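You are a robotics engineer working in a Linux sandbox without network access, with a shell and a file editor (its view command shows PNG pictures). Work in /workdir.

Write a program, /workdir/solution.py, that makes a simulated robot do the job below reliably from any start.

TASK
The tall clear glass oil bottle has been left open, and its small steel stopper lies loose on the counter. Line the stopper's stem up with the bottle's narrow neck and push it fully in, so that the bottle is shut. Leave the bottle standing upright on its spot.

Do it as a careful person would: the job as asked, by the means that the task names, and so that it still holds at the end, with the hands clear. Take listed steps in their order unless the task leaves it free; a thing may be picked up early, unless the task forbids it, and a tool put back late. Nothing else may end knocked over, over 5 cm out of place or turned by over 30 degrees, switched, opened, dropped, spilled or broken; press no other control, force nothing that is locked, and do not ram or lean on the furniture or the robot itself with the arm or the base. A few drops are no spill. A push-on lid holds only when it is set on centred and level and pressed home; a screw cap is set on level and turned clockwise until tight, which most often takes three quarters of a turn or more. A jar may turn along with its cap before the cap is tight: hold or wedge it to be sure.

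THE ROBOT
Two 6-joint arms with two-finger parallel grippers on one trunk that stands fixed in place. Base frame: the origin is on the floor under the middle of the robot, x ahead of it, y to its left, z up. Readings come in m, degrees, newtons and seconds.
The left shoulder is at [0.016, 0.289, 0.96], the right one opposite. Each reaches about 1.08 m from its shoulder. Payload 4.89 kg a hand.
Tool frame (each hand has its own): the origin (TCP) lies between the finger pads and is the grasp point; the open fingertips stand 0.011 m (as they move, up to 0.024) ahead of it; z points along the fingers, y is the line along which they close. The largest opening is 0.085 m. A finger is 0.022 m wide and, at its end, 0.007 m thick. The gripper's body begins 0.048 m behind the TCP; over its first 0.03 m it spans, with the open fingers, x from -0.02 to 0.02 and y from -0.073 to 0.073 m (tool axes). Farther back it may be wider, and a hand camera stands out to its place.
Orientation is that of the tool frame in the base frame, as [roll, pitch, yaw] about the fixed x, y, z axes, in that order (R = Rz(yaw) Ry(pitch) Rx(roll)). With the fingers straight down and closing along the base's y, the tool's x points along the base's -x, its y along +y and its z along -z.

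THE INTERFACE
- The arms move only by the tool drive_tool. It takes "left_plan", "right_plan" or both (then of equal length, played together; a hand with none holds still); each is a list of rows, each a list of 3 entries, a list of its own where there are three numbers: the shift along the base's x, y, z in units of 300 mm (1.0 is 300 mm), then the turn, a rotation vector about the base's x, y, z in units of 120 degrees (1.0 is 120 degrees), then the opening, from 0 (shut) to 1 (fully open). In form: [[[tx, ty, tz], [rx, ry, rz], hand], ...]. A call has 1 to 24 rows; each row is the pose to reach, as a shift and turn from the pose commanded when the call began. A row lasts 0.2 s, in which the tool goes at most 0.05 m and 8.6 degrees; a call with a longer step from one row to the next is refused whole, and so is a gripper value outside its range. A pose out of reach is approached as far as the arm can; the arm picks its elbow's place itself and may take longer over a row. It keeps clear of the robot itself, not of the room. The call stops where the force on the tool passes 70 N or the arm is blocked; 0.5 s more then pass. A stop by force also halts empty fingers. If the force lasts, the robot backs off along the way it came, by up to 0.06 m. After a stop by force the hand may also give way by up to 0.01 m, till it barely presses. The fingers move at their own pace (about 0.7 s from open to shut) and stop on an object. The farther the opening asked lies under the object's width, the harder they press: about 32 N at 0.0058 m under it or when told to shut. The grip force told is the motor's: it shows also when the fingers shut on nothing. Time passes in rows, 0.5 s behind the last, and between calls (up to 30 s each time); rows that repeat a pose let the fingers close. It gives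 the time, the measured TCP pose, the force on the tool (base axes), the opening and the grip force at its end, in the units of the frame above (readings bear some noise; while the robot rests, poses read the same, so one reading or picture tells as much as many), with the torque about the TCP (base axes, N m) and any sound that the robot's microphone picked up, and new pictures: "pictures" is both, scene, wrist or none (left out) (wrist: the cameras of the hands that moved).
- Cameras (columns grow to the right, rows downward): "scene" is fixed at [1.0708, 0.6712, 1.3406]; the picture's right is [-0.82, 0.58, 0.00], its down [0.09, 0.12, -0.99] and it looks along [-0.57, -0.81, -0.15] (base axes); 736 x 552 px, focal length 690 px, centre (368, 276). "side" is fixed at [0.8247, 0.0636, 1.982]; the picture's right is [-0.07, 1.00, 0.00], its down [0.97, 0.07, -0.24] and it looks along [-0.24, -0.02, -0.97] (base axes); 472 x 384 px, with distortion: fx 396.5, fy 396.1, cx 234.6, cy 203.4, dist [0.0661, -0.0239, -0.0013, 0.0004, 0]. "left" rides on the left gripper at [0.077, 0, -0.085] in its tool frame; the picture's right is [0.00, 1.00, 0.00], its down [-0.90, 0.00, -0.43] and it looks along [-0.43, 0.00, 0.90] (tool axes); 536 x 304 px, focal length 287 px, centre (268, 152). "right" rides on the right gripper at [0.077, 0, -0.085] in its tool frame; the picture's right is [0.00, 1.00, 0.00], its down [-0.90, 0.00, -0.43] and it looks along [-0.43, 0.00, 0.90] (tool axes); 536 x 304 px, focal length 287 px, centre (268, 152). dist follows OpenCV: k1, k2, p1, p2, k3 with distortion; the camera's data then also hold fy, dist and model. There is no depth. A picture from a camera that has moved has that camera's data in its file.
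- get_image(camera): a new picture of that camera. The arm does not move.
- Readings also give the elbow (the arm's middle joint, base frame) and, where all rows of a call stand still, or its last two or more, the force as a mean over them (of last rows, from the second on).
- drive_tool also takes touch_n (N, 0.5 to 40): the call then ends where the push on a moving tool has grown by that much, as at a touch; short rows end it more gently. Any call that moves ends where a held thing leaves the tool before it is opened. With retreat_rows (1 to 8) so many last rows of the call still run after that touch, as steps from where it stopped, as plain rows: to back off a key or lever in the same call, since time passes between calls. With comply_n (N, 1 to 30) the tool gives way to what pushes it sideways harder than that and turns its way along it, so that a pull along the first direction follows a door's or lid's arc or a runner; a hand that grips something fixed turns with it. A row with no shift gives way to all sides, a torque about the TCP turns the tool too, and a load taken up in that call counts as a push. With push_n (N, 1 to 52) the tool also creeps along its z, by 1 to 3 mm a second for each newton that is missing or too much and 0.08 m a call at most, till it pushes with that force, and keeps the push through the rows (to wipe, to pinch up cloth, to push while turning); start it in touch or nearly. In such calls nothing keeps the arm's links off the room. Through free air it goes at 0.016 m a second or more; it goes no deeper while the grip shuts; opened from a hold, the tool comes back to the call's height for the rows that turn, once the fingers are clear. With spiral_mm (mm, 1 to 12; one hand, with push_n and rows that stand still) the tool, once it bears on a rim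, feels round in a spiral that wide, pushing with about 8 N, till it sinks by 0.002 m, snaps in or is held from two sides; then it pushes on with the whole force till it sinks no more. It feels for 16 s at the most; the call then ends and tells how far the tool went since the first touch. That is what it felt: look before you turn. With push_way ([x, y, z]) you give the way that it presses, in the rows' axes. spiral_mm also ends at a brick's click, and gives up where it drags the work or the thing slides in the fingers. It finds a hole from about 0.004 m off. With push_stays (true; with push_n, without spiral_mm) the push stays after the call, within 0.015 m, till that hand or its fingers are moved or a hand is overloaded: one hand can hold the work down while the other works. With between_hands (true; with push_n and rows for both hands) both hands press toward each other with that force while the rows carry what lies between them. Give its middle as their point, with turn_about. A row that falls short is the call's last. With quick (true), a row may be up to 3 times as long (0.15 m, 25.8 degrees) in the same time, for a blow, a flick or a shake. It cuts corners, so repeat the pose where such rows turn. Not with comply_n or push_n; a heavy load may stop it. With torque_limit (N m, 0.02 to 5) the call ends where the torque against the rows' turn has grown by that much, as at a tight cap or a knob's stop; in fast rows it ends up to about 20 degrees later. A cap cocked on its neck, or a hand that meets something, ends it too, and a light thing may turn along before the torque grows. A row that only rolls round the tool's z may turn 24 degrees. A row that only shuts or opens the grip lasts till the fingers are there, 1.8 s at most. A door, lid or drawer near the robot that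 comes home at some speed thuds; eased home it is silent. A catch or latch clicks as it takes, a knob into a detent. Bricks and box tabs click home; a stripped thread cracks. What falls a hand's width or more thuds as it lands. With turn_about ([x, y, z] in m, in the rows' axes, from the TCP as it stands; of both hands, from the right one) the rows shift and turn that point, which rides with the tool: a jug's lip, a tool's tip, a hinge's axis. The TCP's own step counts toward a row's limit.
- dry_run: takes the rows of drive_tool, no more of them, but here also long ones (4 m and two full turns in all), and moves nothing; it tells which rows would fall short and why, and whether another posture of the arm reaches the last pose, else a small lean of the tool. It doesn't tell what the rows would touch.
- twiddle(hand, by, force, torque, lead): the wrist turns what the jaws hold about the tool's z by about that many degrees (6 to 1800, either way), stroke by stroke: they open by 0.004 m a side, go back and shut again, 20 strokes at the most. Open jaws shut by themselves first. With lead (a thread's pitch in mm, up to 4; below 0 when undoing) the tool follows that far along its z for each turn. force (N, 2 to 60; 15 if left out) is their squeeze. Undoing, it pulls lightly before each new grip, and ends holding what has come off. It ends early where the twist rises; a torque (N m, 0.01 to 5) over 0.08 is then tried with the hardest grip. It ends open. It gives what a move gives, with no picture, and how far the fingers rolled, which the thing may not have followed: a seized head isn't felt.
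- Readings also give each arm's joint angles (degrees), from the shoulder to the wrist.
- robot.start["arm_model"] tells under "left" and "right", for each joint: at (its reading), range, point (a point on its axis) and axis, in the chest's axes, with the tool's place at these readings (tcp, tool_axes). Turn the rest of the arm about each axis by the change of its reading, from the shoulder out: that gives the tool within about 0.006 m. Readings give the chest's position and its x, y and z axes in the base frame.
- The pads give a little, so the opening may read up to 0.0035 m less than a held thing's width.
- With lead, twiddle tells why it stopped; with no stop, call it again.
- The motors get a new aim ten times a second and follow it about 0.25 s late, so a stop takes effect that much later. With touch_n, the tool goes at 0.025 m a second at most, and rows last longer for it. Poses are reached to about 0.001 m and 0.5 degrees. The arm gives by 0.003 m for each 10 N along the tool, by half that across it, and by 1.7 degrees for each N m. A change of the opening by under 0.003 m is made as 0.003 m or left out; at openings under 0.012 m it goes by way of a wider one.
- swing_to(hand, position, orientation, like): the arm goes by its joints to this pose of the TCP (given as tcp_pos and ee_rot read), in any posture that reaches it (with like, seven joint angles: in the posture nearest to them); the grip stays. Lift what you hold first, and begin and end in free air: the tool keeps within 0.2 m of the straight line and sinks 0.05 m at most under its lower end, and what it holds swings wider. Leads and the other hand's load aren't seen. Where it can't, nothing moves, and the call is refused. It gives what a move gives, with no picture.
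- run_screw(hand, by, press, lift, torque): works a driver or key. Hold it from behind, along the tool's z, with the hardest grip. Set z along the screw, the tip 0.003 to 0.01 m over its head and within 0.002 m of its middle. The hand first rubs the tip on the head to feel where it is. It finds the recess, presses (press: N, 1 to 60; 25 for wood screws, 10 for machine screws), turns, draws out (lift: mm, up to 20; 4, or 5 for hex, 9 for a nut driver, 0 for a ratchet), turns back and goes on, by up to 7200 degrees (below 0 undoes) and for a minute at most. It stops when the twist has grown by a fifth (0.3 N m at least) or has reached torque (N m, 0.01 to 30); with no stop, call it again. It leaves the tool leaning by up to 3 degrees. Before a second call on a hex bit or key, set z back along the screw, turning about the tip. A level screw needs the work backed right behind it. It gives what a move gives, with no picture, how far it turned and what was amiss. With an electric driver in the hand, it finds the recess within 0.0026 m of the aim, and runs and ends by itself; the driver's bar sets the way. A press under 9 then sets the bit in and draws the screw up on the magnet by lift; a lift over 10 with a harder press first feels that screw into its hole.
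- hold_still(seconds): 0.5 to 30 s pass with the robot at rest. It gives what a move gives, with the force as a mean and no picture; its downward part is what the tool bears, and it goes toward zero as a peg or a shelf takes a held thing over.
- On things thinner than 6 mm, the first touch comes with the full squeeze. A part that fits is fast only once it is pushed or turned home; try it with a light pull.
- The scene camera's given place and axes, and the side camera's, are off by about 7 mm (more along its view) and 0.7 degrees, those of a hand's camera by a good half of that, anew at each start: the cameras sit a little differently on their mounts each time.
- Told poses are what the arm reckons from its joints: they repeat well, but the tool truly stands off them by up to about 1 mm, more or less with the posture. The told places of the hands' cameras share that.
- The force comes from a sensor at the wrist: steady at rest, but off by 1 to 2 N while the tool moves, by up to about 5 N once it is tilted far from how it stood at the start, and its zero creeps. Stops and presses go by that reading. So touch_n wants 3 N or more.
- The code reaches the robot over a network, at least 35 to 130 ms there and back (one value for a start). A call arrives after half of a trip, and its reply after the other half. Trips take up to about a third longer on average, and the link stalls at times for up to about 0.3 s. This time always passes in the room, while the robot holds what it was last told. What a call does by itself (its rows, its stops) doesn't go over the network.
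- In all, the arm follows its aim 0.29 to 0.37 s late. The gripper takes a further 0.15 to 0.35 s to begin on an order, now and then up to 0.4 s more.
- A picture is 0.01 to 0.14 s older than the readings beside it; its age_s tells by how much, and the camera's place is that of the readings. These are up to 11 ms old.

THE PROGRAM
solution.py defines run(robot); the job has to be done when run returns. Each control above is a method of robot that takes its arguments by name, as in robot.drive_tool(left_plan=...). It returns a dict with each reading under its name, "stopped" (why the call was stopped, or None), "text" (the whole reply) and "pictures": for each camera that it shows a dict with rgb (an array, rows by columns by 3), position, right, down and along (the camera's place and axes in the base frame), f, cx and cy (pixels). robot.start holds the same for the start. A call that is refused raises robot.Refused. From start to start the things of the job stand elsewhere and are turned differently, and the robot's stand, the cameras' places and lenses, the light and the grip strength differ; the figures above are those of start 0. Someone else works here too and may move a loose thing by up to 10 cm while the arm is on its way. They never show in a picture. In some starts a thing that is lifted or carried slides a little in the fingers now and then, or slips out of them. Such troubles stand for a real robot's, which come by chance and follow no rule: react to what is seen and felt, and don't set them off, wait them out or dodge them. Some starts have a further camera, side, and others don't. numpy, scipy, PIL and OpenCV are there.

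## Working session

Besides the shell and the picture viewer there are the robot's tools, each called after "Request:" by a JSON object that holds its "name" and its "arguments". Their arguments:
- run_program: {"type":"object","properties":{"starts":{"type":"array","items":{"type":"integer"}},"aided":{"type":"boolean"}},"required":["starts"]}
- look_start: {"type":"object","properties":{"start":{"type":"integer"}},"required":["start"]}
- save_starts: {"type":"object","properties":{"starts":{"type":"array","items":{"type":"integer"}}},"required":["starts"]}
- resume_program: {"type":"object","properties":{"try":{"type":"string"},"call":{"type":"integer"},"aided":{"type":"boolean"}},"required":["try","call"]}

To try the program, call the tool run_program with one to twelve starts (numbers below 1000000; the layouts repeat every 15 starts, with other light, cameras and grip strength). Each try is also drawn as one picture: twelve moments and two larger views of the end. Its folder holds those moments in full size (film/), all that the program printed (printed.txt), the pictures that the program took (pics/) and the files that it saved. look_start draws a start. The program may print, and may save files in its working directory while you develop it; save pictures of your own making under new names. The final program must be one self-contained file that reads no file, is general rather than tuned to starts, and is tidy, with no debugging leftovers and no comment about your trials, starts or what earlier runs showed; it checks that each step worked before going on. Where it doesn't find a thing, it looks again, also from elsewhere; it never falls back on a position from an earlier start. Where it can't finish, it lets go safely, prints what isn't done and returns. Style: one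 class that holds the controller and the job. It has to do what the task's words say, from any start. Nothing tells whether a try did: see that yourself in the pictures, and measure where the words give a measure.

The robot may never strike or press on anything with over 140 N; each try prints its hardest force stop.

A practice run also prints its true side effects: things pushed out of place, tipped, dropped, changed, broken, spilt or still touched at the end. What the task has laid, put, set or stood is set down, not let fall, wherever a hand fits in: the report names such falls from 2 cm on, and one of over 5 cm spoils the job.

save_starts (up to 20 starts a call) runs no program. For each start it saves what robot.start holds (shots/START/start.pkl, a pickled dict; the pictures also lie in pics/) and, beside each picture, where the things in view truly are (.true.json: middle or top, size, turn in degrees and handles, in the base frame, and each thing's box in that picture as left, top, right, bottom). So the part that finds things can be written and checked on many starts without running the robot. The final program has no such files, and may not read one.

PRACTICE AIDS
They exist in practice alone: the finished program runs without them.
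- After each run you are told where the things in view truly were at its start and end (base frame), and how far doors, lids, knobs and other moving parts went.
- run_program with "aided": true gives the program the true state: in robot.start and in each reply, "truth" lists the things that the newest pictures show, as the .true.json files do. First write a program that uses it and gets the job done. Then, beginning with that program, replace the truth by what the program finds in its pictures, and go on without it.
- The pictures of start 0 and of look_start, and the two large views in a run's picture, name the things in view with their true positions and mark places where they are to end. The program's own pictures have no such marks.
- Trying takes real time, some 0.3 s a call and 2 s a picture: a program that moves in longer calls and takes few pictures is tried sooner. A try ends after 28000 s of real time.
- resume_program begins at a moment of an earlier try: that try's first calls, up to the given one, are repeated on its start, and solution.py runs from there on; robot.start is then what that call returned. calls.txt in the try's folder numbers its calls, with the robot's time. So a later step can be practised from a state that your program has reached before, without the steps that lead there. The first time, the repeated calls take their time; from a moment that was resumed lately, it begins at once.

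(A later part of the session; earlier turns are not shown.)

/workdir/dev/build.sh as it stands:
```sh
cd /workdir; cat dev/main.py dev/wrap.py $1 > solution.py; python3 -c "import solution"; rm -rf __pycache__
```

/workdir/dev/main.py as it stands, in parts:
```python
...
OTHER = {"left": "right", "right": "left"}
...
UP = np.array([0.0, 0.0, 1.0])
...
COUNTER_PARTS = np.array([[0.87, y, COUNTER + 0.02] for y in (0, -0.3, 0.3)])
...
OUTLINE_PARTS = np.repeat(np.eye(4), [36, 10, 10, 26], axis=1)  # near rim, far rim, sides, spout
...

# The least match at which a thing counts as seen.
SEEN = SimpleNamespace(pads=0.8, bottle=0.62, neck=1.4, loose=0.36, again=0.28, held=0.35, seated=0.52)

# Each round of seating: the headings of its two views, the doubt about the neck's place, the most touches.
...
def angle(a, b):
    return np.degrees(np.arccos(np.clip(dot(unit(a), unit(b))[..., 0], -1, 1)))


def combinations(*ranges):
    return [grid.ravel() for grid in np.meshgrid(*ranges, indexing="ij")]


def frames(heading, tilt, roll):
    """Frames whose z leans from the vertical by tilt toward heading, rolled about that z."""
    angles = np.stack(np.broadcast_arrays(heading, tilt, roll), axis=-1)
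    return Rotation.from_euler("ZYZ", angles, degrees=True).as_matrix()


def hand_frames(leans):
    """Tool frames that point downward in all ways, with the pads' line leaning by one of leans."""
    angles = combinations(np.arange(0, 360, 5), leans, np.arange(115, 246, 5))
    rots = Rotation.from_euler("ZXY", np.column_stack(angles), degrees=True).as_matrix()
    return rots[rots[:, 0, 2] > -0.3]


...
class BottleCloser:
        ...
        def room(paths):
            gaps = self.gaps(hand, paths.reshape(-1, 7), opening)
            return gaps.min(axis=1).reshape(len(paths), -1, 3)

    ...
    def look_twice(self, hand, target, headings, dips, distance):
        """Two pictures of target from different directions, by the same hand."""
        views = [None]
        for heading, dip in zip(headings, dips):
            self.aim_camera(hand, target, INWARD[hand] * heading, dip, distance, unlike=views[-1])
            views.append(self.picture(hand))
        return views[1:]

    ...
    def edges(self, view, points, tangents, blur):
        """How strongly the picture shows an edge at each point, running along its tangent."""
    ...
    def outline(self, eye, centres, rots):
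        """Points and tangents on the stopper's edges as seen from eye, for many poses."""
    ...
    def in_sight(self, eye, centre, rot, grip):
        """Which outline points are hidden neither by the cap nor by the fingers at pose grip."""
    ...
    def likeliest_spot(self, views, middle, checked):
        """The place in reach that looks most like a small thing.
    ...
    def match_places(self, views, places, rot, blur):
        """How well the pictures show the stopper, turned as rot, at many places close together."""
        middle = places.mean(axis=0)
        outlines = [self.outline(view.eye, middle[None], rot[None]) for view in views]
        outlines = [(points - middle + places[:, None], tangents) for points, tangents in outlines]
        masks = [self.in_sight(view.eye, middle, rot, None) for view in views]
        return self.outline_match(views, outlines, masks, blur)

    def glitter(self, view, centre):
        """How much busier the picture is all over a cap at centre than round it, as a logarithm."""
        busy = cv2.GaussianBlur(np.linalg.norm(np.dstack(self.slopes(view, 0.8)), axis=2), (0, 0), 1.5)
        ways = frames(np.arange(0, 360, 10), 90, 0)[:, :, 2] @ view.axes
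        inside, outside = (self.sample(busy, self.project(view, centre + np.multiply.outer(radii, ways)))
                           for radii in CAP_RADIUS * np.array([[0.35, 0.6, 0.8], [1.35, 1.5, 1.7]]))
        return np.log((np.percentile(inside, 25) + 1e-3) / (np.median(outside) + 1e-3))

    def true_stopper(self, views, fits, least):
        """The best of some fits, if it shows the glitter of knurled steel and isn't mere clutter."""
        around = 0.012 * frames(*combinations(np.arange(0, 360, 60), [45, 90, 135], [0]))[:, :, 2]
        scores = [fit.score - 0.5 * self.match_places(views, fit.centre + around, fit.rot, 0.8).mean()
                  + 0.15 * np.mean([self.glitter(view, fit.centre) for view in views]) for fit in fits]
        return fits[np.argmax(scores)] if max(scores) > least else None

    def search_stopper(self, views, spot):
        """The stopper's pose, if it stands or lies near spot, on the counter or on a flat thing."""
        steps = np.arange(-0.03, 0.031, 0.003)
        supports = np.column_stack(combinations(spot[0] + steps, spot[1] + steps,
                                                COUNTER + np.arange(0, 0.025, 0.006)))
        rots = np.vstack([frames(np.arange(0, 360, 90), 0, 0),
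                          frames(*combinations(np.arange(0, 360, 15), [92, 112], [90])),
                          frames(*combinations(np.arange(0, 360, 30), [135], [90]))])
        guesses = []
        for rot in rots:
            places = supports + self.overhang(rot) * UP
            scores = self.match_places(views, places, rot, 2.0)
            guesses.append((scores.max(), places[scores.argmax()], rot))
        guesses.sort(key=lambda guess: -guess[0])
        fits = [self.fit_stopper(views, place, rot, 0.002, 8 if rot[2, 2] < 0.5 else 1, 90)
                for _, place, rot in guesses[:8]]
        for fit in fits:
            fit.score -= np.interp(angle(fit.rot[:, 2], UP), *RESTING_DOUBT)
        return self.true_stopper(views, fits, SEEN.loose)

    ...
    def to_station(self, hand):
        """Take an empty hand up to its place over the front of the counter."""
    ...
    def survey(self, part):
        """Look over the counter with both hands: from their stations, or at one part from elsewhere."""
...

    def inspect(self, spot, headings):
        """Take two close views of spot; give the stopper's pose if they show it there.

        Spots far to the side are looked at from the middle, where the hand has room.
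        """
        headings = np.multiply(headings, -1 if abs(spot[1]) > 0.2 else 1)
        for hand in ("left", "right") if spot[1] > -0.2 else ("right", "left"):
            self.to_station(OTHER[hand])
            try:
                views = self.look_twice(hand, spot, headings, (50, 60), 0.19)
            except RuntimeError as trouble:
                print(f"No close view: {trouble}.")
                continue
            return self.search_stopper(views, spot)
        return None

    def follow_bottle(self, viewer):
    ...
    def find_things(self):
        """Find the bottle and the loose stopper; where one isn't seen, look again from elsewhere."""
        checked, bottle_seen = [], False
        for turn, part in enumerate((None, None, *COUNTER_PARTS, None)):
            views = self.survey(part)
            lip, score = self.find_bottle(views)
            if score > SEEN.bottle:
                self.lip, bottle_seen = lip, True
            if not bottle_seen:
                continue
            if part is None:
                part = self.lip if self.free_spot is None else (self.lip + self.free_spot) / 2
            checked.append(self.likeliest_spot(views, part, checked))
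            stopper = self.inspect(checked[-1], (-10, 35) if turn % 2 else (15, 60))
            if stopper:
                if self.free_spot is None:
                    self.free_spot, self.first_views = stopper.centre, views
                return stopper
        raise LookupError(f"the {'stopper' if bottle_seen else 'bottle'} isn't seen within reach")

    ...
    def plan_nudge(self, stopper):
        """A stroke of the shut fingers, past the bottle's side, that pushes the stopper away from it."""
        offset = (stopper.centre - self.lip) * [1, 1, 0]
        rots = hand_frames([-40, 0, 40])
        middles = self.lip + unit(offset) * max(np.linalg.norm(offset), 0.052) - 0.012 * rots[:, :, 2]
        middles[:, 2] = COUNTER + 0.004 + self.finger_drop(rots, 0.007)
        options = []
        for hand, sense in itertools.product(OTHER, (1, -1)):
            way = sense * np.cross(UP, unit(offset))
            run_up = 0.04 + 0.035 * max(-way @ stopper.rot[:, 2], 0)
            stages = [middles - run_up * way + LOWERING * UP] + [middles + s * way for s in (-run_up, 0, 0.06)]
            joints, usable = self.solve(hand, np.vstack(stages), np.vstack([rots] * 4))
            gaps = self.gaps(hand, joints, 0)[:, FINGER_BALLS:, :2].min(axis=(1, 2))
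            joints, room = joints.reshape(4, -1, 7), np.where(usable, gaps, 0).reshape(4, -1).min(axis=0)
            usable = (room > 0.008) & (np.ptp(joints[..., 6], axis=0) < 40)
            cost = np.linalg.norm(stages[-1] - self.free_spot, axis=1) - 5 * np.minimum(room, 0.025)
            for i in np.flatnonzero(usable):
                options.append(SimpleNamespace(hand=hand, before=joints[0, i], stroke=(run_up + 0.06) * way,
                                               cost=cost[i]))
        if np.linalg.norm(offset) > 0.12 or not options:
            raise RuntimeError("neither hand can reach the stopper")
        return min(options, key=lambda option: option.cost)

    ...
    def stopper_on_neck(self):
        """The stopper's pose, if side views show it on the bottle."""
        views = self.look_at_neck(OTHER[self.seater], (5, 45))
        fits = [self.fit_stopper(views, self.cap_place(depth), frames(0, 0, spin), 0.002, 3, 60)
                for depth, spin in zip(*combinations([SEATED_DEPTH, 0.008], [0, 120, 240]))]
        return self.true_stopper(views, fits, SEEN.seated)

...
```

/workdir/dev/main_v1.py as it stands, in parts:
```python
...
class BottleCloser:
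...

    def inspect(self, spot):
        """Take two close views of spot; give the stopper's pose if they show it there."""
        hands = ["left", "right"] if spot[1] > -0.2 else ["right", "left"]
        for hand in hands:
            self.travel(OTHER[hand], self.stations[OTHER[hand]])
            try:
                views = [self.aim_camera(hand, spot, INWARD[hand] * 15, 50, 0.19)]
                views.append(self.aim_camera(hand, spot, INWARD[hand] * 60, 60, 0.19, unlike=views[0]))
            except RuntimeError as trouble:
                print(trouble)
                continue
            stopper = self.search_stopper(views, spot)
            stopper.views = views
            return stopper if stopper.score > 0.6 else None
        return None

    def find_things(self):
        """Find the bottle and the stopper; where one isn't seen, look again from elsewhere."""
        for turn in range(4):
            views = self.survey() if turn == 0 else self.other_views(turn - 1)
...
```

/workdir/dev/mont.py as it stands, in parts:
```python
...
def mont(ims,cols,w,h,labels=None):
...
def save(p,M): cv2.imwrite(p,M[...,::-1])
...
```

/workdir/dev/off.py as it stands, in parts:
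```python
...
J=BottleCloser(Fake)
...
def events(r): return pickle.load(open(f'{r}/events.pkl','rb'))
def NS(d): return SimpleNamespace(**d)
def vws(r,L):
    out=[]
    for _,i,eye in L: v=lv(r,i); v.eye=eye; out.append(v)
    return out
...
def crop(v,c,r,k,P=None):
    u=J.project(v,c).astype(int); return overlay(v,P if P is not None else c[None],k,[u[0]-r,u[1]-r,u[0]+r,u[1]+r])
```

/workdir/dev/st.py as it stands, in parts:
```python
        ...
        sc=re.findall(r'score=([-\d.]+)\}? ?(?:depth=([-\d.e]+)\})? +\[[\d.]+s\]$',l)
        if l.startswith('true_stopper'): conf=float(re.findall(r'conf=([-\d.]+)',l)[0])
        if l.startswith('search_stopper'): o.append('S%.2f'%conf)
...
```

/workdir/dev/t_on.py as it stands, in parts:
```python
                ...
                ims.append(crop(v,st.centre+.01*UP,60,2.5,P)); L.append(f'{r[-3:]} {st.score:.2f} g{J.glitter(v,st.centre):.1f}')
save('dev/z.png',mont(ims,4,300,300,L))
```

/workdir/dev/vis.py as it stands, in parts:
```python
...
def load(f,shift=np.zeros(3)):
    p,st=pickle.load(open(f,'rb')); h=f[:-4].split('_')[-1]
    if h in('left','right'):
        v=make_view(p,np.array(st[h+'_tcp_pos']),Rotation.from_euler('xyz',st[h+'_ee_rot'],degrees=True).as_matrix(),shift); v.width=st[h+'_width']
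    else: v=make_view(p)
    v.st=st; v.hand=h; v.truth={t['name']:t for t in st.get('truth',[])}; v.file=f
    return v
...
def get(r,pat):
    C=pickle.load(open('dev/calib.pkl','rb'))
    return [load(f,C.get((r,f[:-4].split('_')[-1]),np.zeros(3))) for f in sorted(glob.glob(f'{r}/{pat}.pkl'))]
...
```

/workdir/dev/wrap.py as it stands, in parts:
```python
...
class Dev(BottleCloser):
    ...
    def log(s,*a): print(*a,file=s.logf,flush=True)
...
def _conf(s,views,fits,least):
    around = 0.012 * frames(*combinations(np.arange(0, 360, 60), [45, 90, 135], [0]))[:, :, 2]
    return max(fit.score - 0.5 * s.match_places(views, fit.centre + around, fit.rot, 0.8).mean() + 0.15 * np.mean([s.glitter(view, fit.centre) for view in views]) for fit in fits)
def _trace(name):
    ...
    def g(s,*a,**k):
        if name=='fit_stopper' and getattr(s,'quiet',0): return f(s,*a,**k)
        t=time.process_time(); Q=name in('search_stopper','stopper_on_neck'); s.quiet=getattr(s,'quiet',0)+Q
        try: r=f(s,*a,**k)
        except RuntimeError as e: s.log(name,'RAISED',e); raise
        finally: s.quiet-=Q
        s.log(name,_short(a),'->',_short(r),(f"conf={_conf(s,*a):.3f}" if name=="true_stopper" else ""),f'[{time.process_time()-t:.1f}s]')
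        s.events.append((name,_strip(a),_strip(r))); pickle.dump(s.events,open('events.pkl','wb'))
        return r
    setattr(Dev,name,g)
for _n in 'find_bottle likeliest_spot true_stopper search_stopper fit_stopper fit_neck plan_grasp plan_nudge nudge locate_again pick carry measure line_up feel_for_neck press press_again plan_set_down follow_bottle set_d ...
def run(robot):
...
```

```bash
cd /workdir; cat > dev/t_conf.py <<'E'
from off import *
import re
rows=[]
for r in sorted(glob.glob('runs/02[1-9]_*')+glob.glob('runs/03*_*')):
    try: ev=events(r)
    except Exception: continue
    confs=[float(c) for c in re.findall(r'conf=([-\d.]+)',open(r+'/log.txt').read())]
    ts=[(i,e) for i,e in enumerate(ev) if e[0]=='true_stopper']
    if len(ts)!=len(confs): continue
    for (i,e),c in zip(ts,confs):
        if abs(e[1][2]-0.52)<1e-6: continue
        vid=[v[1] for v in e[1][0]]
        t=None
        for k in vid:
            t=t or pickle.load(open(f'{r}/v{k:03d}.pkl','rb'))['truth'].get('oil bottle stopper')
        best=max(e[1][1],key=lambda f:f['score'])
        d=None if t is None else np.linalg.norm((np.array(t['centre'])-best['centre'])[:2])
        rows.append((c,r[5:],vid,None if d is None else round(d,3),round(float(angle(best['rot'][:,2],UP))),round(best['score'],2),best['centre'].round(3)))
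rows.sort(key=lambda x:x[0])
print(len(rows))
for x in rows:
    if .2<x[0]<.42: print(*x)
E
python3 dev/t_conf.py
```

```text
186
0.204 025_start32 [13, 14] None 99 0.41 [1.04 0.27 0.95]
0.206 027_start50 [35, 36] None 108 0.31 [ 0.97 -0.01  0.95]
0.211 025_start32 [29, 30] None 118 0.36 [0.99 0.01 0.93]
0.212 027_start50 [15, 16] None 126 0.31 [ 0.99 -0.05  0.95]
0.213 023_start22 [9, 10] 0.776 89 0.39 [1.05 0.26 0.95]
0.217 025_start32 [9, 10] None 111 0.37 [0.99 0.05 0.94]
0.217 025_start32 [17, 18] None 115 0.35 [0.99 0.13 0.94]
0.221 023_start22 [17, 18] 0.604 1 0.34 [0.99 0.1  0.92]
0.226 023_start22 [21, 22] 0.333 139 0.34 [ 0.98 -0.22  0.95]
0.228 027_start50 [23, 24] None 135 0.38 [ 0.98 -0.12  0.96]
0.237 023_start22 [25, 26] 0.698 119 0.32 [0.68 0.25 0.94]
0.243 027_start50 [31, 32] None 131 0.3 [1.01 0.42 0.97]
0.246 023_start22 [29, 30] 0.461 114 0.36 [ 0.99 -0.07  0.93]
0.25 027_start44 [48, 49] 0.11 136 0.35 [1.   0.06 0.97]
0.251 030_start58 [8, 9] 0.164 142 0.36 [1.04 0.01 0.96]
0.265 030_start57 [37, 38] 0.063 116 0.37 [1.01 0.22 0.94]
0.275 027_start44 [28, 29] 0.217 97 0.35 [0.98 0.26 0.94]
0.278 030_start58 [20, 21] 0.478 135 0.38 [1.03 0.39 0.97]
0.291 030_start57 [29, 30] 0.156 140 0.38 [ 1.01 -0.    0.96]
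0.301 027_start44 [44, 45] 0.368 129 0.35 [1.01 0.42 0.97]
0.308 025_start33 [9, 10] 0.034 150 0.38 [ 0.75 -0.28  0.96]
0.354 030_start58 [4, 5] 0.001 1 0.38 [ 0.9  -0.07  0.92]
0.373 025_start33 [4, 5] 0.001 3 0.36 [ 0.9  -0.07  0.92]
0.375 023_start17 [4, 5] 0.002 1 0.41 [ 0.85 -0.07  0.93]
0.38 030_start54 [9, 10] 0.001 2 0.42 [0.91 0.05 0.93]
0.381 022_start102 [4, 5] None 2 0.39 [ 0.85 -0.07  0.92]
0.397 030_start60 [4, 5] 0.001 1 0.38 [ 0.85 -0.07  0.92]
0.4 027_start42 [4, 5] 0.001 2 0.4 [ 0.85 -0.07  0.93]
0.4 030_start57 [61, 62] 0.019 108 0.42 [0.98 0.15 0.93]
0.405 026_start40 [9, 10] 0.0 1 0.4 [ 0.9  -0.12  0.92]
0.406 027_start42 [9, 10] 0.001 1 0.47 [0.87 0.06 0.92]
0.407 025_start29 [29, 30] 0.022 93 0.41 [0.96 0.06 0.93]
0.409 026_start39 [20, 21] 0.001 1 0.43 [ 0.88 -0.03  0.92]
0.412 027_start46 [4, 5] 0.002 1 0.42 [ 0.9  -0.07  0.92]
0.413 026_start37 [9, 10] 0.001 1 0.41 [ 0.85 -0.07  0.92]
0.413 026_start39 [9, 10] 0.001 2 0.4 [ 0.9  -0.07  0.92]
0.414 030_start56 [4, 5] 0.002 2 0.41 [ 0.9  -0.07  0.92]
0.415 026_start40 [4, 5] 0.0 1 0.4 [ 0.9  -0.12  0.92]
0.415 030_start57 [57, 58] 0.02 110 0.4 [0.98 0.15 0.93]
0.416 025_start29 [45, 46] 0.021 92 0.44 [0.95 0.06 0.93]
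0.416 027_start52 [4, 5] 0.001 2 0.38 [ 0.85 -0.07  0.93]
0.416 030_start54 [4, 5] 0.003 0 0.42 [ 0.9  -0.07  0.93]
0.417 023_start28 [4, 5] 0.001 1 0.43 [ 0.9  -0.07  0.92]
0.417 030_start57 [21, 22] 0.02 114 0.42 [0.98 0.15 0.93]
0.418 025_start29 [57, 58] 0.023 96 0.42 [0.95 0.07 0.93]
0.419 025_start32 [4, 5] 0.002 3 0.41 [ 0.85 -0.07  0.93]
```

```bash
cd /workdir; cat > dev/t_58.py <<'E'
from off import *
ims=[];L=[]
for r in ['runs/030_start58','runs/025_start33','runs/023_start17','runs/030_start60']:
    e=[e for e in events(r) if e[0]=='true_stopper'][0]
    V=vws(r,e[1][0]); st=NS(max(e[1][1],key=lambda f:f['score']))
    for v in V:
        P=J.outline(v.eye,st.centre[None],st.rot[None])[0][0][J.in_sight(v.eye,st.centre,st.rot,None)]
        ims.append(crop(v,st.centre+.015*UP,50,3,P)); L.append(r[-2:])
        ims.append(crop(v,st.centre+.015*UP,50,3,None)); L.append(r[-2:])
        out=J.outline(v.eye,st.centre[None],st.rot[None]); m=J.in_sight(v.eye,st.centre,st.rot,None)
        print(r,(np.tanh(J.edges(v,*out,0.8)/1.4)@(OUTLINE_PARTS*m).T)/(OUTLINE_PARTS*m).sum(1),J.glitter(v,st.centre))
save('dev/z.png',mont(ims,4,300,300,L))
E
python3 dev/t_58.py
```

```text
runs/030_start58 [[0.4  0.24 0.07 0.34]] 0.41673326
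runs/030_start58 [[0.49 0.48 0.46 0.4 ]] 0.20084126
runs/025_start33 [[0.4  0.28 0.17 0.35]] 0.7027306
runs/025_start33 [[0.48 0.43 0.38 0.33]] 0.31606662
runs/023_start17 [[0.56 0.18 0.22 0.44]] 0.17428188
runs/023_start17 [[0.51 0.43 0.43 0.32]] 0.23329437
runs/030_start60 [[0.53 0.34 0.31 0.4 ]] 0.6601316
runs/030_start60 [[0.35 0.42 0.38 0.28]] 0.39331272
```

View /workdir/dev/z.png

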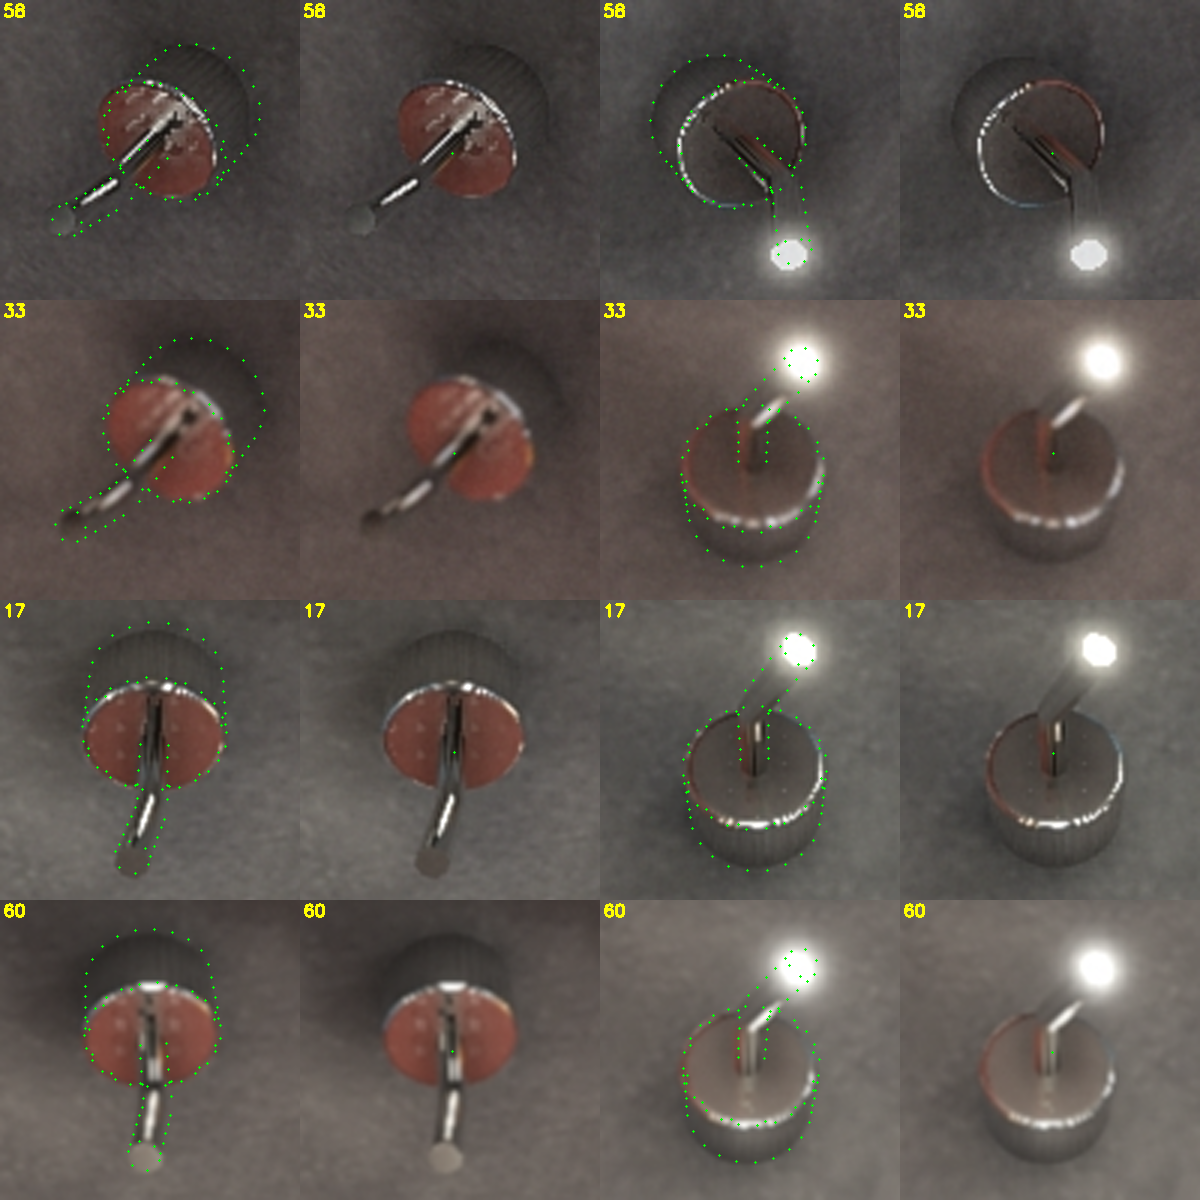

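```bash
cd /workdir; cat > dev/t_conf2.py <<'E'
from off import *
import re
rows=[]
around = 0.012 * frames(*combinations(np.arange(0, 360, 60), [45, 90, 135], [0]))[:, :, 2]
for r in sorted(glob.glob('runs/02[1-9]_*')+glob.glob('runs/03*_*')):
    try: ev=events(r)
    except Exception: continue
    for e in ev:
        if e[0]!='true_stopper' or e[1][2]>0.45: continue
        V=vws(r,e[1][0])
        t=V[0].truth.get('oil bottle stopper') or V[1].truth.get('oil bottle stopper')
        F=[]
        for f in e[1][1]:
            f=NS(f)
            F.append((f.score,J.match_places(V,f.centre+around,f.rot,0.8).mean(),np.mean([J.glitter(v,f.centre) for v in V]),
                      -1 if t is None else np.linalg.norm((np.array(t['centre'])-f.centre)[:2]),angle(f.rot[:,2],UP),*f.centre))
        rows.append((r[5:],V[0].id,np.array(F)))
pickle.dump(rows,open('dev/conf.pkl','wb'))
E
python3 dev/t_conf2.py; cat > dev/t_conf3.py <<'E'
import pickle,numpy as np
np.set_printoptions(precision=2,suppress=True,linewidth=170)
rows=pickle.load(open('dev/conf.pkl','rb'))
T=[];Fa=[]
for r,i,F in rows:
    c=F[:,0]-.5*F[:,1]+.15*F[:,2]; k=c.argmax(); f=F[k]
    true=(0<=f[3]<.035) or (f[3]<0 and c[k]>.33)
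    (T if true else Fa).append((r,i,c[k],F))
print(len(T),len(Fa))
for name,fn in dict(old=lambda F:F[:,0]-.5*F[:,1]+.15*F[:,2],d1=lambda F:F[:,0]-1*F[:,1]+.15*F[:,2],d2=lambda F:F[:,0]-1*F[:,1]+.08*F[:,2],d3=lambda F:F[:,0]-1.3*F[:,1]+.1*F[:,2],d4=lambda F:F[:,0]-1*F[:,1],
    ratio=lambda F:np.log(np.maximum(F[:,0],.01)/F[:,1]),r2=lambda F:np.log(np.maximum(F[:,0],.01)/F[:,1])+.4*F[:,2],r3=lambda F:np.log(np.maximum(F[:,0],.01)/F[:,1]**.7)+.3*F[:,2]).items():
    t=np.sort([fn(x[3]).max() for x in T]); f=np.sort([fn(x[3]).max() for x in Fa])[::-1]
    print(name,'T',t[:10],'F',f[:6],'sep',((t[1:6].mean()-f[:5].mean())/(np.median(t)-np.median(f))).round(2))
for x in sorted(Fa,key=lambda x:-x[2])[:10]: F=x[3]; print('F',x[0],x[1],F[(F[:,0]-.5*F[:,1]+.15*F[:,2]).argmax()])
for x in sorted(T,key=lambda x:x[2])[:14]: F=x[3]; print('T',x[0],x[1],F[(F[:,0]-.5*F[:,1]+.15*F[:,2]).argmax()])
E
python3 dev/t_conf3.py
```

```text
156 30
old T [0.31 0.35 0.37 0.37 0.38 0.38 0.4  0.4  0.4  0.4 ] F [0.3  0.29 0.28 0.27 0.26 0.25] sep 0.34
d1 T [0.22 0.28 0.31 0.31 0.31 0.31 0.31 0.32 0.32 0.33] F [0.25 0.22 0.21 0.18 0.18 0.17] sep 0.34
d2 T [0.21 0.26 0.27 0.28 0.28 0.28 0.28 0.29 0.29 0.29] F [0.24 0.23 0.22 0.18 0.17 0.17] sep 0.3
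d3 T [0.16 0.22 0.23 0.23 0.23 0.24 0.24 0.24 0.25 0.25] F [0.21 0.19 0.17 0.15 0.13 0.12] sep 0.25
d4 T [0.19 0.2  0.22 0.22 0.23 0.23 0.23 0.23 0.23 0.24] F [0.26 0.23 0.23 0.22 0.22 0.19] sep -0.11
ratio T [0.66 0.74 0.76 0.8  0.8  0.81 0.81 0.86 0.87 0.88] F [1.13 1.12 1.07 0.97 0.95 0.94] sep -0.65
r2 T [0.8  1.01 1.02 1.02 1.05 1.05 1.05 1.06 1.07 1.09] F [1.16 1.05 0.94 0.85 0.84 0.83] sep 0.08
r3 T [0.27 0.45 0.47 0.49 0.49 0.5  0.5  0.5  0.5  0.51] F [0.5  0.42 0.3  0.29 0.24 0.19] sep 0.19
F 027_start44 44 [  0.35   0.11   0.07   0.37 129.45   1.01   0.42   0.97]
F 030_start57 29 [  0.38   0.16  -0.08   0.16 140.09   1.01  -0.     0.96]
F 030_start58 20 [  0.36   0.12  -0.12   0.52 127.52   1.06   0.42   0.97]
F 027_start44 28 [ 0.32  0.19  0.3   0.2  80.23  0.98  0.24  0.93]
F 030_start57 37 [  0.35   0.22   0.13   0.07 113.92   1.     0.23   0.96]
F 030_start58 8 [  0.36   0.19  -0.12   0.16 141.77   1.04   0.01   0.96]
F 027_start44 48 [  0.35   0.21   0.04   0.11 135.51   1.     0.06   0.97]
F 023_start22 29 [  0.36   0.2   -0.11   0.46 114.12   0.99  -0.07   0.93]
F 027_start50 31 [  0.29   0.12   0.07  -1.   124.63   1.01   0.41   0.96]
F 023_start22 25 [  0.32   0.18   0.01   0.7  118.75   0.68   0.25   0.94]
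T 025_start33 9 [  0.38   0.18   0.14   0.03 150.11   0.75  -0.28   0.96]
T 030_start58 4 [ 0.38  0.14  0.31  0.    0.71  0.9  -0.07  0.92]
T 025_start33 4 [ 0.36  0.12  0.51  0.    2.59  0.9  -0.07  0.92]
T 023_start17 4 [ 0.41  0.13  0.2   0.    0.51  0.85 -0.07  0.92]
T 030_start54 9 [0.42 0.14 0.22 0.   2.06 0.91 0.05 0.92]
T 022_start102 4 [ 0.39  0.13  0.37 -1.    2.31  0.85 -0.07  0.92]
T 030_start60 4 [ 0.38  0.13  0.53  0.    0.77  0.85 -0.07  0.92]
T 030_start57 61 [  0.42   0.17   0.41   0.02 107.92   0.98   0.15   0.93]
T 027_start42 4 [ 0.4   0.13  0.46  0.    1.78  0.85 -0.07  0.93]
T 026_start40 9 [ 0.4   0.14  0.5   0.    1.06  0.9  -0.12  0.92]
T 027_start42 9 [0.47 0.14 0.05 0.   1.   0.87 0.06 0.92]
T 025_start29 29 [ 0.41  0.19  0.64  0.02 95.21  0.96  0.06  0.93]
T 026_start39 20 [ 0.43  0.13  0.32  0.    0.94  0.88 -0.03  0.92]
T 027_start46 4 [ 0.42  0.14  0.44  0.    1.16  0.9  -0.07  0.92]
```

```bash
cd /workdir; cp dev/main.py dev/main_v5.py; python3 - <<'E'
s=open('dev/main.py').read()
def rep(a,b):
    global s
    assert s.count(a)==1,(s.count(a),a)
    s=s.replace(a,b)
rep('''# The least match at which a thing counts as seen.
SEEN = SimpleNamespace(pads=0.8, bottle=0.62, neck=1.4, loose=0.36, again=0.28, held=0.35, seated=0.52)
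''','''# The least match at which a thing counts as seen. A loose stopper needs less in four views than in two.
SEEN = SimpleNamespace(pads=0.8, bottle=0.62, neck=1.4, held=0.35, seated=0.52,
                       maybe=0.25, in_two=0.36, in_four=0.29, again=0.28)
''')
rep('''    def true_stopper(self, views, fits, least):
        """The best of some fits, if it shows the glitter of knurled steel and isn't mere clutter."""
        around = 0.012 * frames(*combinations(np.arange(0, 360, 60), [45, 90, 135], [0]))[:, :, 2]
        scores = [fit.score - 0.5 * self.match_places(views, fit.centre + around, fit.rot, 0.8).mean()
                  + 0.15 * np.mean([self.glitter(view, fit.centre) for view in views]) for fit in fits]
        return fits[np.argmax(scores)] if max(scores) > least else None
''','''    def best_fit(self, views, fits):
        """The best of some fits, once the glitter of knurled steel counts for them and clutter against."""
        around = 0.012 * frames(*combinations(np.arange(0, 360, 60), [45, 90, 135], [0]))[:, :, 2]
        for fit in fits:
            fit.score += 0.15 * np.mean([self.glitter(view, fit.centre) for view in views])
            fit.score -= 0.5 * self.match_places(views, fit.centre + around, fit.rot, 0.8).mean()
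        return max(fits, key=lambda fit: fit.score)
''')
rep('''"""The stopper's pose, if it stands or lies near spot, on the counter or on a flat thing."""''',
    '''"""The likeliest pose of the stopper near spot, on the counter or on a flat thing."""''')
rep("return self.true_stopper(views, fits, SEEN.loose)","return self.best_fit(views, fits)")
rep("        return self.true_stopper(views, fits, SEEN.seated)","""        stopper = self.best_fit(views, fits)
        return stopper if stopper.score > SEEN.seated else None""")
rep('''    def inspect(self, spot, headings):
        """Take two close views of spot; give the stopper's pose if they show it there.

        Spots far to the side are looked at from the middle, where the hand has room.
        """
        headings = np.multiply(headings, -1 if abs(spot[1]) > 0.2 else 1)
        for hand in ("left", "right") if spot[1] > -0.2 else ("right", "left"):
            self.to_station(OTHER[hand])
            try:
                views = self.look_twice(hand, spot, headings, (50, 60), 0.19)
            except RuntimeError as trouble:
                print(f"No close view: {trouble}.")
                continue
            return self.search_stopper(views, spot)
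        return None
''','''    def inspect(self, spot):
        """Give the stopper's pose if two close views show it at spot, or four where two leave doubt.

        Spots far to the side are looked at from the middle, where the hand has room.
        """
        headings = np.multiply([15, 60, 35, -10], -1 if abs(spot[1]) > 0.2 else 1)
        for hand in ("left", "right") if spot[1] > -0.2 else ("right", "left"):
            self.to_station(OTHER[hand])
            try:
                views = self.look_twice(hand, spot, headings[:2], (50, 60), 0.19)
                stopper = self.search_stopper(views, spot)
                if SEEN.maybe < stopper.score <= SEEN.in_two:
                    views += self.look_twice(hand, stopper.centre, headings[2:], (40, 60), 0.19)
                    stopper = self.search_stopper(views, stopper.centre)
                return stopper if stopper.score > (SEEN.in_two if len(views) == 2 else SEEN.in_four) else None
            except RuntimeError as trouble:
                print(f"No close view: {trouble}.")
        return None
''')
rep("for turn, part in enumerate((None, None, *COUNTER_PARTS, None)):","for part in (None, None, *COUNTER_PARTS, None):")
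rep("self.inspect(checked[-1], (-10, 35) if turn % 2 else (15, 60))","self.inspect(checked[-1])")
rep('''        offset = (stopper.centre - self.lip) * [1, 1, 0]
        rots = hand_frames([-40, 0, 40])
''','''        offset = (stopper.centre - self.lip) * [1, 1, 0]
        if np.linalg.norm(offset) > 0.12:
            raise RuntimeError("neither hand can reach the stopper")
        rots = hand_frames([-40, 0, 40])
''')
rep('''        if np.linalg.norm(offset) > 0.12 or not options:
            raise RuntimeError("neither hand can reach the stopper")
''','''        if not options:
            raise RuntimeError("neither hand gets past the bottle to the stopper")
''')
open('dev/main.py','w').write(s)
w=open('dev/wrap.py').read()
w=w.replace('''(f"conf={_conf(s,*a):.3f}" if name=="true_stopper" else "")''','''(f"conf={r.score:.3f}" if name=="best_fit" else "")''').replace('likeliest_spot true_stopper','likeliest_spot best_fit')
open('dev/wrap.py','w').write(w)
t=open('dev/st.py').read()
t=t.replace("l.startswith('true_stopper')","l.startswith(('true_stopper','best_fit'))")
open('dev/st.py','w').write(t)
E
cat > dev/e14.py <<'E'

def run(robot):
    d=Dev(robot)
    SEEN.maybe=0; SEEN.in_two=9
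    try:
        st=d.find_things()
        out=[]
        for k in range(4):
            views=d.survey(None)
            checked=[st.centre]*5+out*5
            out.append(d.likeliest_spot(views,d.lip+np.array([.1,(-.25,.25)[k%2],0]),checked))
            d.inspect(out[-1])
    except Exception as e: d.log(traceback.format_exc()); print('EXC',repr(e)[:200])
E
sh dev/build.sh dev/e14.py
```

```text
(no output)
```

Request:
{"name": "run_program", "arguments": {"starts": [58,33,44,57], "aided": true}}

```text
start 58: the program ran to its end; ended at 270 s after 94 calls; force stops 0; side effects: none; picture: runs/031_start58/film.png
truly, at the start (base frame, m): glass oil bottle middle [0.938, 0.022, 1.048], turned 90.0 degrees
truly, at the end (base frame, m): glass oil bottle middle [0.938, 0.022, 1.048], turned 90.0 degrees; cooling rack middle [1.155, 0.11, 0.923], turned -90.0 degrees; basting brush middle [1.2, 0.445, 0.92], turned 6.0 degrees; oil dish middle [1.15, 0.53, 0.929], turned -90.0 degrees; cutting board middle [0.906, 0.58, 0.919], turned -90.0 degrees; cutlery drawer middle [0.965, 0.07, 0.743], slid to 0.0 (shut 0.0, open 0.42); oil bottle stopper middle [0.9, -0.07, 0.946], turned -90.0 degrees; dial middle [1.37, 0.27, 0.962], turned to 0.0 degrees (shut 0.0, open 355.0); kitchen timer middle [1.37, 0.27, 0.931], turned -80.0 degrees; salt shaker middle [1.37, 0.37, 0.958], turned -90.0 degrees; lid middle [1.37, 0.15, 1.006], turned -100.0 degrees; honey jar middle [1.37, 0.15, 0.962], turned -100.0 degrees; mixing drawer middle [0.965, 0.627, 0.743], slid to 0.0 (shut 0.0, open 0.42)
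truly, parts that move: cutlery drawer slides from 0 (shut) to 420 (open) mm: 0 at the start, 0 to 0 on the way, 0 at the end; kitchen scale tare button slides from 0 (shut) to 2 (open) mm: -0 at the start, -0 to -0 on the way, -0 at the end; dial turns from 0 (shut) to 355 (open) degrees: 0 at the start, 0 to 0 on the way, 0 at the end; mixing drawer slides from 0 (shut) to 420 (open) mm: 0 at the start, 0 to 0 on the way, 0 at the end

start 33: the program ran to its end; ended at 267 s after 95 calls; force stops 0; side effects: none; picture: runs/031_start33/film.png
truly, at the start (base frame, m): glass oil bottle middle [0.915, 0.135, 1.048], turned 110.0 degrees
truly, at the end (base frame, m): glass oil bottle middle [0.915, 0.135, 1.048], turned 110.0 degrees; cooling rack middle [1.155, 0.11, 0.923], turned -90.0 degrees; basting brush middle [1.2, 0.445, 0.92], turned 6.0 degrees; dial middle [1.37, 0.27, 0.962], turned to 0.0 degrees (shut 0.0, open 355.0); cutlery drawer middle [0.965, 0.07, 0.743], slid to 0.0 (shut 0.0, open 0.42); kitchen timer middle [1.37, 0.27, 0.931], turned -80.0 degrees; lid middle [1.37, 0.15, 1.006], turned -100.0 degrees; salt shaker middle [1.37, 0.37, 0.958], turned -90.0 degrees; honey jar middle [1.37, 0.15, 0.962], turned -100.0 degrees; cutting board middle [0.905, 0.58, 0.919], turned -90.0 degrees; oil bottle stopper middle [0.9, -0.07, 0.946], turned -90.0 degrees; lid middle [1.375, 0.05, 0.997], turned -75.0 degrees; mustard jar middle [1.375, 0.05, 0.957], turned -75.0 degrees; lid middle [1.365, -0.04, 1.008], turned -90.0 degrees; paprika jar middle [1.365, -0.04, 0.964], turned -90.0 degrees
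truly, parts that move: cutlery drawer slides from 0 (shut) to 420 (open) mm: 0 at the start, 0 to 0 on the way, 0 at the end; kitchen scale tare button slides from 0 (shut) to 2 (open) mm: -0 at the start, -0 to -0 on the way, -0 at the end; mixing drawer slides from 0 (shut) to 420 (open) mm: 0 at the start, 0 to 0 on the way, 0 at the end; dial turns from 0 (shut) to 355 (open) degrees: 0 at the start, 0 to 0 on the way, 0 at the end

start 44: the program ran to its end; ended at 280 s after 97 calls; force stops 0; side effects: none; picture: runs/031_start44/film.png
truly, at the start (base frame, m): glass oil bottle middle [0.891, 0.068, 1.048], turned 17.0 degrees
truly, at the end (base frame, m): glass oil bottle middle [0.891, 0.068, 1.048], turned 17.0 degrees; cooling rack middle [1.105, 0.11, 0.923], turned -90.0 degrees; lid middle [1.32, 0.15, 1.006], turned -100.0 degrees; dial middle [1.32, 0.27, 0.962], turned to 0.0 degrees (shut 0.0, open 355.0); basting brush middle [1.15, 0.445, 0.92], turned 6.0 degrees; honey jar middle [1.32, 0.15, 0.962], turned -100.0 degrees; kitchen timer middle [1.32, 0.27, 0.931], turned -80.0 degrees; lid middle [1.325, 0.05, 0.997], turned -75.0 degrees; salt shaker middle [1.32, 0.37, 0.958], turned -90.0 degrees; mustard jar middle [1.325, 0.05, 0.957], turned -75.0 degrees; oil dish middle [1.1, 0.53, 0.929], turned -90.0 degrees; cutlery drawer middle [0.915, 0.07, 0.743], slid to 0.0 (shut 0.0, open 0.42); oil bottle stopper middle [0.85, -0.07, 0.946], turned -90.0 degrees; lid middle [1.315, -0.04, 1.008], turned -90.0 degrees; paprika jar middle [1.315, -0.04, 0.964], turned -90.0 degrees; cutting board middle [0.856, 0.58, 0.919], turned -90.0 degrees
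truly, parts that move: cutlery drawer slides from 0 (shut) to 420 (open) mm: 0 at the start, 0 to 0 on the way, 0 at the end; kitchen scale tare button slides from 0 (shut) to 2 (open) mm: -0 at the start, -0 to -0 on the way, -0 at the end; dial turns from 0 (shut) to 355 (open) degrees: 0 at the start, 0 to 0 on the way, 0 at the end
No close view: the left camera can't get a view.

start 57: the program ran to its end; ended at 260 s after 90 calls; force stops 0; side effects: none; picture: runs/031_start57/film.png
truly, at the start (base frame, m): glass oil bottle middle [0.905, 0.188, 1.048], turned 83.0 degrees
truly, at the end (base frame, m): glass oil bottle middle [0.905, 0.188, 1.048], turned 83.0 degrees; basting brush middle [1.15, 0.445, 0.92], turned 6.0 degrees; oil dish middle [1.1, 0.53, 0.929], turned -90.0 degrees; cooling rack middle [1.105, 0.11, 0.923], turned -90.0 degrees; cutting board middle [0.855, 0.58, 0.919], turned -90.0 degrees; salt shaker middle [1.32, 0.37, 0.958], turned -90.0 degrees; dial middle [1.32, 0.27, 0.962], turned to 0.0 degrees (shut 0.0, open 355.0); kitchen timer middle [1.32, 0.27, 0.931], turned -80.0 degrees; cutlery drawer middle [0.915, 0.07, 0.743], slid to 0.0 (shut 0.0, open 0.42); lid middle [1.32, 0.15, 1.006], turned -100.0 degrees; honey jar middle [1.32, 0.15, 0.962], turned -100.0 degrees; mixing drawer middle [0.915, 0.628, 0.743], slid to 0.0 (shut 0.0, open 0.42); oil bottle stopper middle [0.85, -0.07, 0.946], turned -90.0 degrees; lid middle [1.325, 0.05, 0.997], turned -75.0 degrees; mustard jar middle [1.325, 0.05, 0.957], turned -75.0 degrees
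truly, parts that move: cutlery drawer slides from 0 (shut) to 420 (open) mm: 0 at the start, 0 to 0 on the way, 0 at the end; kitchen scale tare button slides from 0 (shut) to 2 (open) mm: -0 at the start, -0 to -0 on the way, -0 at the end; mixing drawer slides from 0 (shut) to 420 (open) mm: 0 at the start, 0 to 0 on the way, 0 at the end; dial turns from 0 (shut) to 355 (open) degrees: 0 at the start, 0 to 0 on the way, 0 at the end
```

```bash
cd /workdir; for r in runs/031_*; do echo $r; grep '^search_stopper' $r/log.txt | sed -E 's/rot=z//' | cut -c1-190; done
```

```text
runs/031_start33
search_stopper ((v4 v5) [ 0.9   -0.072  0.929]) -> {centre=[ 0.9002 -0.0707  0.9231] [-0.004  0.026  1.   ] score=0.3733}  [7.3s]
search_stopper ((v4 v5 v6 v7) [ 0.9002 -0.0707  0.9231]) -> {centre=[ 0.9004 -0.0706  0.9236] [-0.004 -0.009  1.   ] score=0.3651}  [13.9s]
search_stopper ((v10 v11) [ 0.88  -0.036  0.946]) -> {centre=[ 0.9004 -0.07    0.9226] [0.002 0.019 1.   ] score=0.4167}  [6.9s]
search_stopper ((v10 v11 v12 v13) [ 0.9004 -0.07    0.9226]) -> {centre=[ 0.9008 -0.0705  0.9222] [0.001 0.021 1.   ] score=0.4075}  [14.0s]
search_stopper ((v16 v17) [0.916 0.596 0.929]) -> {centre=[0.9418 0.5876 0.9714] [ 0.86   0.17  -0.482] score=0.1015}  [7.9s]
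search_stopper ((v16 v17 v18 v19) [0.9418 0.5876 0.9714]) -> {centre=[0.9731 0.6013 0.9652] [ 0.775  0.177 -0.607] score=0.08198}  [14.7s]
search_stopper ((v22 v23) [ 1.024 -0.02   0.946]) -> {centre=[ 1.0355 -0.0314  0.942 ] [ 0.997 -0.051  0.063] score=0.2221}  [7.4s]
search_stopper ((v22 v23 v24 v25) [ 1.0355 -0.0314  0.942 ]) -> {centre=[ 1.0415 -0.03    0.9228] [-0.03   0.037  0.999] score=0.1593}  [15.3s]
search_stopper ((v28 v29) [1.092 0.272 0.946]) -> {centre=[1.1037 0.2419 0.9566] [-0.967  0.036 -0.252] score=0.2216}  [7.3s]
search_stopper ((v28 v29 v30 v31) [1.1037 0.2419 0.9566]) -> {centre=[1.1321 0.2552 0.9448] [ 0.885  0.098 -0.455] score=0.1239}  [14.8s]
runs/031_start44
search_stopper ((v4 v5) [ 0.852 -0.072  0.929]) -> {centre=[ 0.8504 -0.0693  0.9238] [-0.017  0.021  1.   ] score=0.4093}  [7.0s]
search_stopper ((v4 v5 v6 v7) [ 0.8504 -0.0693  0.9238]) -> {centre=[ 0.8504 -0.0692  0.924 ] [-0.015  0.009  1.   ] score=0.3989}  [14.0s]
search_stopper ((v10 v11) [1.024 0.064 0.929]) -> {centre=[0.9929 0.0562 0.9351] [ 0.83  -0.26  -0.493] score=0.2034}  [7.3s]
search_stopper ((v10 v11 v12 v13) [0.9929 0.0562 0.9351]) -> {centre=[0.9913 0.0834 0.9324] [-0.104  0.894 -0.436] score=0.1669}  [13.5s]
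search_stopper ((v16 v17) [0.964 0.204 0.946]) -> {centre=[0.9832 0.2301 0.9493] [ 0.998  0.059 -0.023] score=0.2567}  [7.8s]
search_stopper ((v16 v17 v18 v19) [0.9832 0.2301 0.9493]) -> {centre=[0.992  0.2514 0.9299] [-0.374 -0.914 -0.157] score=0.1922}  [14.7s]
search_stopper ((v23 v24) [ 1.028 -0.088  0.929]) -> {centre=[ 0.9966 -0.0844  0.954 ] [ 0.649  0.016 -0.761] score=0.2184}  [8.1s]
search_stopper ((v23 v24 v25 v26) [ 0.9966 -0.0844  0.954 ]) -> {centre=[ 0.9769 -0.0836  0.9522] [ 0.625  0.014 -0.781] score=0.2314}  [14.7s]
search_stopper ((v29 v30) [1.08  0.204 0.929]) -> {centre=[1.1102 0.1774 0.9612] [-0.905  0.014 -0.425] score=0.1953}  [7.2s]
search_stopper ((v29 v30 v31 v32) [1.1102 0.1774 0.9612]) -> {centre=[1.1098 0.1671 0.9455] [-0.967  0.043 -0.251] score=0.1829}  [14.1s]
runs/031_start57
search_stopper ((v4 v5) [ 0.856 -0.068  0.929]) -> {centre=[ 0.8495 -0.0709  0.9235] [-0.003  0.01   1.   ] score=0.5009}  [7.5s]
search_stopper ((v4 v5 v6 v7) [ 0.8495 -0.0709  0.9235]) -> {centre=[ 0.8493 -0.0701  0.9242] [-0.002 -0.024  1.   ] score=0.4965}  [14.2s]
search_stopper ((v10 v11) [ 0.828 -0.036  0.946]) -> {centre=[ 0.8486 -0.07    0.9245] [-0.002  0.003  1.   ] score=0.4677}  [7.0s]
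search_stopper ((v10 v11 v12 v13) [ 0.8486 -0.07    0.9245]) -> {centre=[ 0.8486 -0.07    0.9249] [ 0.001 -0.013  1.   ] score=0.4839}  [14.2s]
search_stopper ((v16 v17) [0.928 0.384 0.946]) -> {centre=[0.9316 0.3715 0.9667] [-0.667  0.194 -0.719] score=0.1776}  [8.0s]
search_stopper ((v16 v17 v18 v19) [0.9316 0.3715 0.9667]) -> {centre=[0.91   0.3611 0.9347] [-0.731  0.535 -0.424] score=0.1208}  [14.5s]
search_stopper ((v22 v23) [0.98  0.016 0.929]) -> {centre=[0.983  0.0325 0.9477] [ 0.999 -0.031  0.025] score=0.2354}  [7.2s]
search_stopper ((v22 v23 v24 v25) [0.983  0.0325 0.9477]) -> {centre=[0.9827 0.0626 0.9491] [ 0.999 -0.026  0.037] score=0.1924}  [15.4s]
search_stopper ((v28 v29) [1.068 0.292 0.929]) -> {centre=[1.0368 0.2902 0.9481] [ 0.016 -0.971 -0.238] score=0.2157}  [7.0s]
search_stopper ((v28 v29 v30 v31) [1.0368 0.2902 0.9481]) -> {centre=[1.0077 0.2822 0.9261] [-0.036 -0.999 -0.019] score=0.1788}  [14.0s]
runs/031_start58
search_stopper ((v4 v5) [ 0.896 -0.072  0.929]) -> {centre=[ 0.8995 -0.0691  0.9239] [0.01  0.004 1.   ] score=0.3812}  [7.4s]
search_stopper ((v4 v5 v6 v7) [ 0.8995 -0.0691  0.9239]) -> {centre=[ 0.8993 -0.0691  0.9248] [-0.011  0.003  1.   ] score=0.3728}  [14.0s]
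search_stopper ((v10 v11) [1.04  0.032 0.946]) -> {centre=[1.0342 0.0668 0.9544] [0.984 0.011 0.177] score=0.2008}  [6.8s]
search_stopper ((v10 v11 v12 v13) [1.0342 0.0668 0.9544]) -> {centre=[1.0379 0.0575 0.9407] [ 0.997 -0.005  0.074] score=0.1657}  [13.5s]
search_stopper ((v16 v17) [1.092 0.26  0.929]) -> {centre=[1.0645 0.2418 0.979 ] [ 0.065 -0.684 -0.727] score=0.2077}  [7.7s]
search_stopper ((v16 v17 v18 v19) [1.0645 0.2418 0.979 ]) -> {centre=[1.0326 0.2178 0.9531] [ 0.709  0.209 -0.673] score=0.1317}  [15.9s]
search_stopper ((v22 v23) [ 0.868 -0.044  0.946]) -> {centre=[ 0.9019 -0.0718  0.9216] [ 0.01  -0.011  1.   ] score=0.3903}  [6.4s]
search_stopper ((v22 v23 v24 v25) [ 0.9019 -0.0718  0.9216]) -> {centre=[ 0.9005 -0.07    0.9234] [-0.003 -0.005  1.   ] score=0.3427}  [14.9s]
search_stopper ((v28 v29) [1.016 0.224 0.946]) -> {centre=[1.0308 0.247  0.9385] [-0.098 -0.876 -0.472] score=0.2766}  [8.3s]
search_stopper ((v28 v29 v30 v31) [1.0308 0.247  0.9385]) -> {centre=[1.0276 0.2686 0.9528] [-0.03  -0.733 -0.679] score=0.1825}  [14.2s]
```

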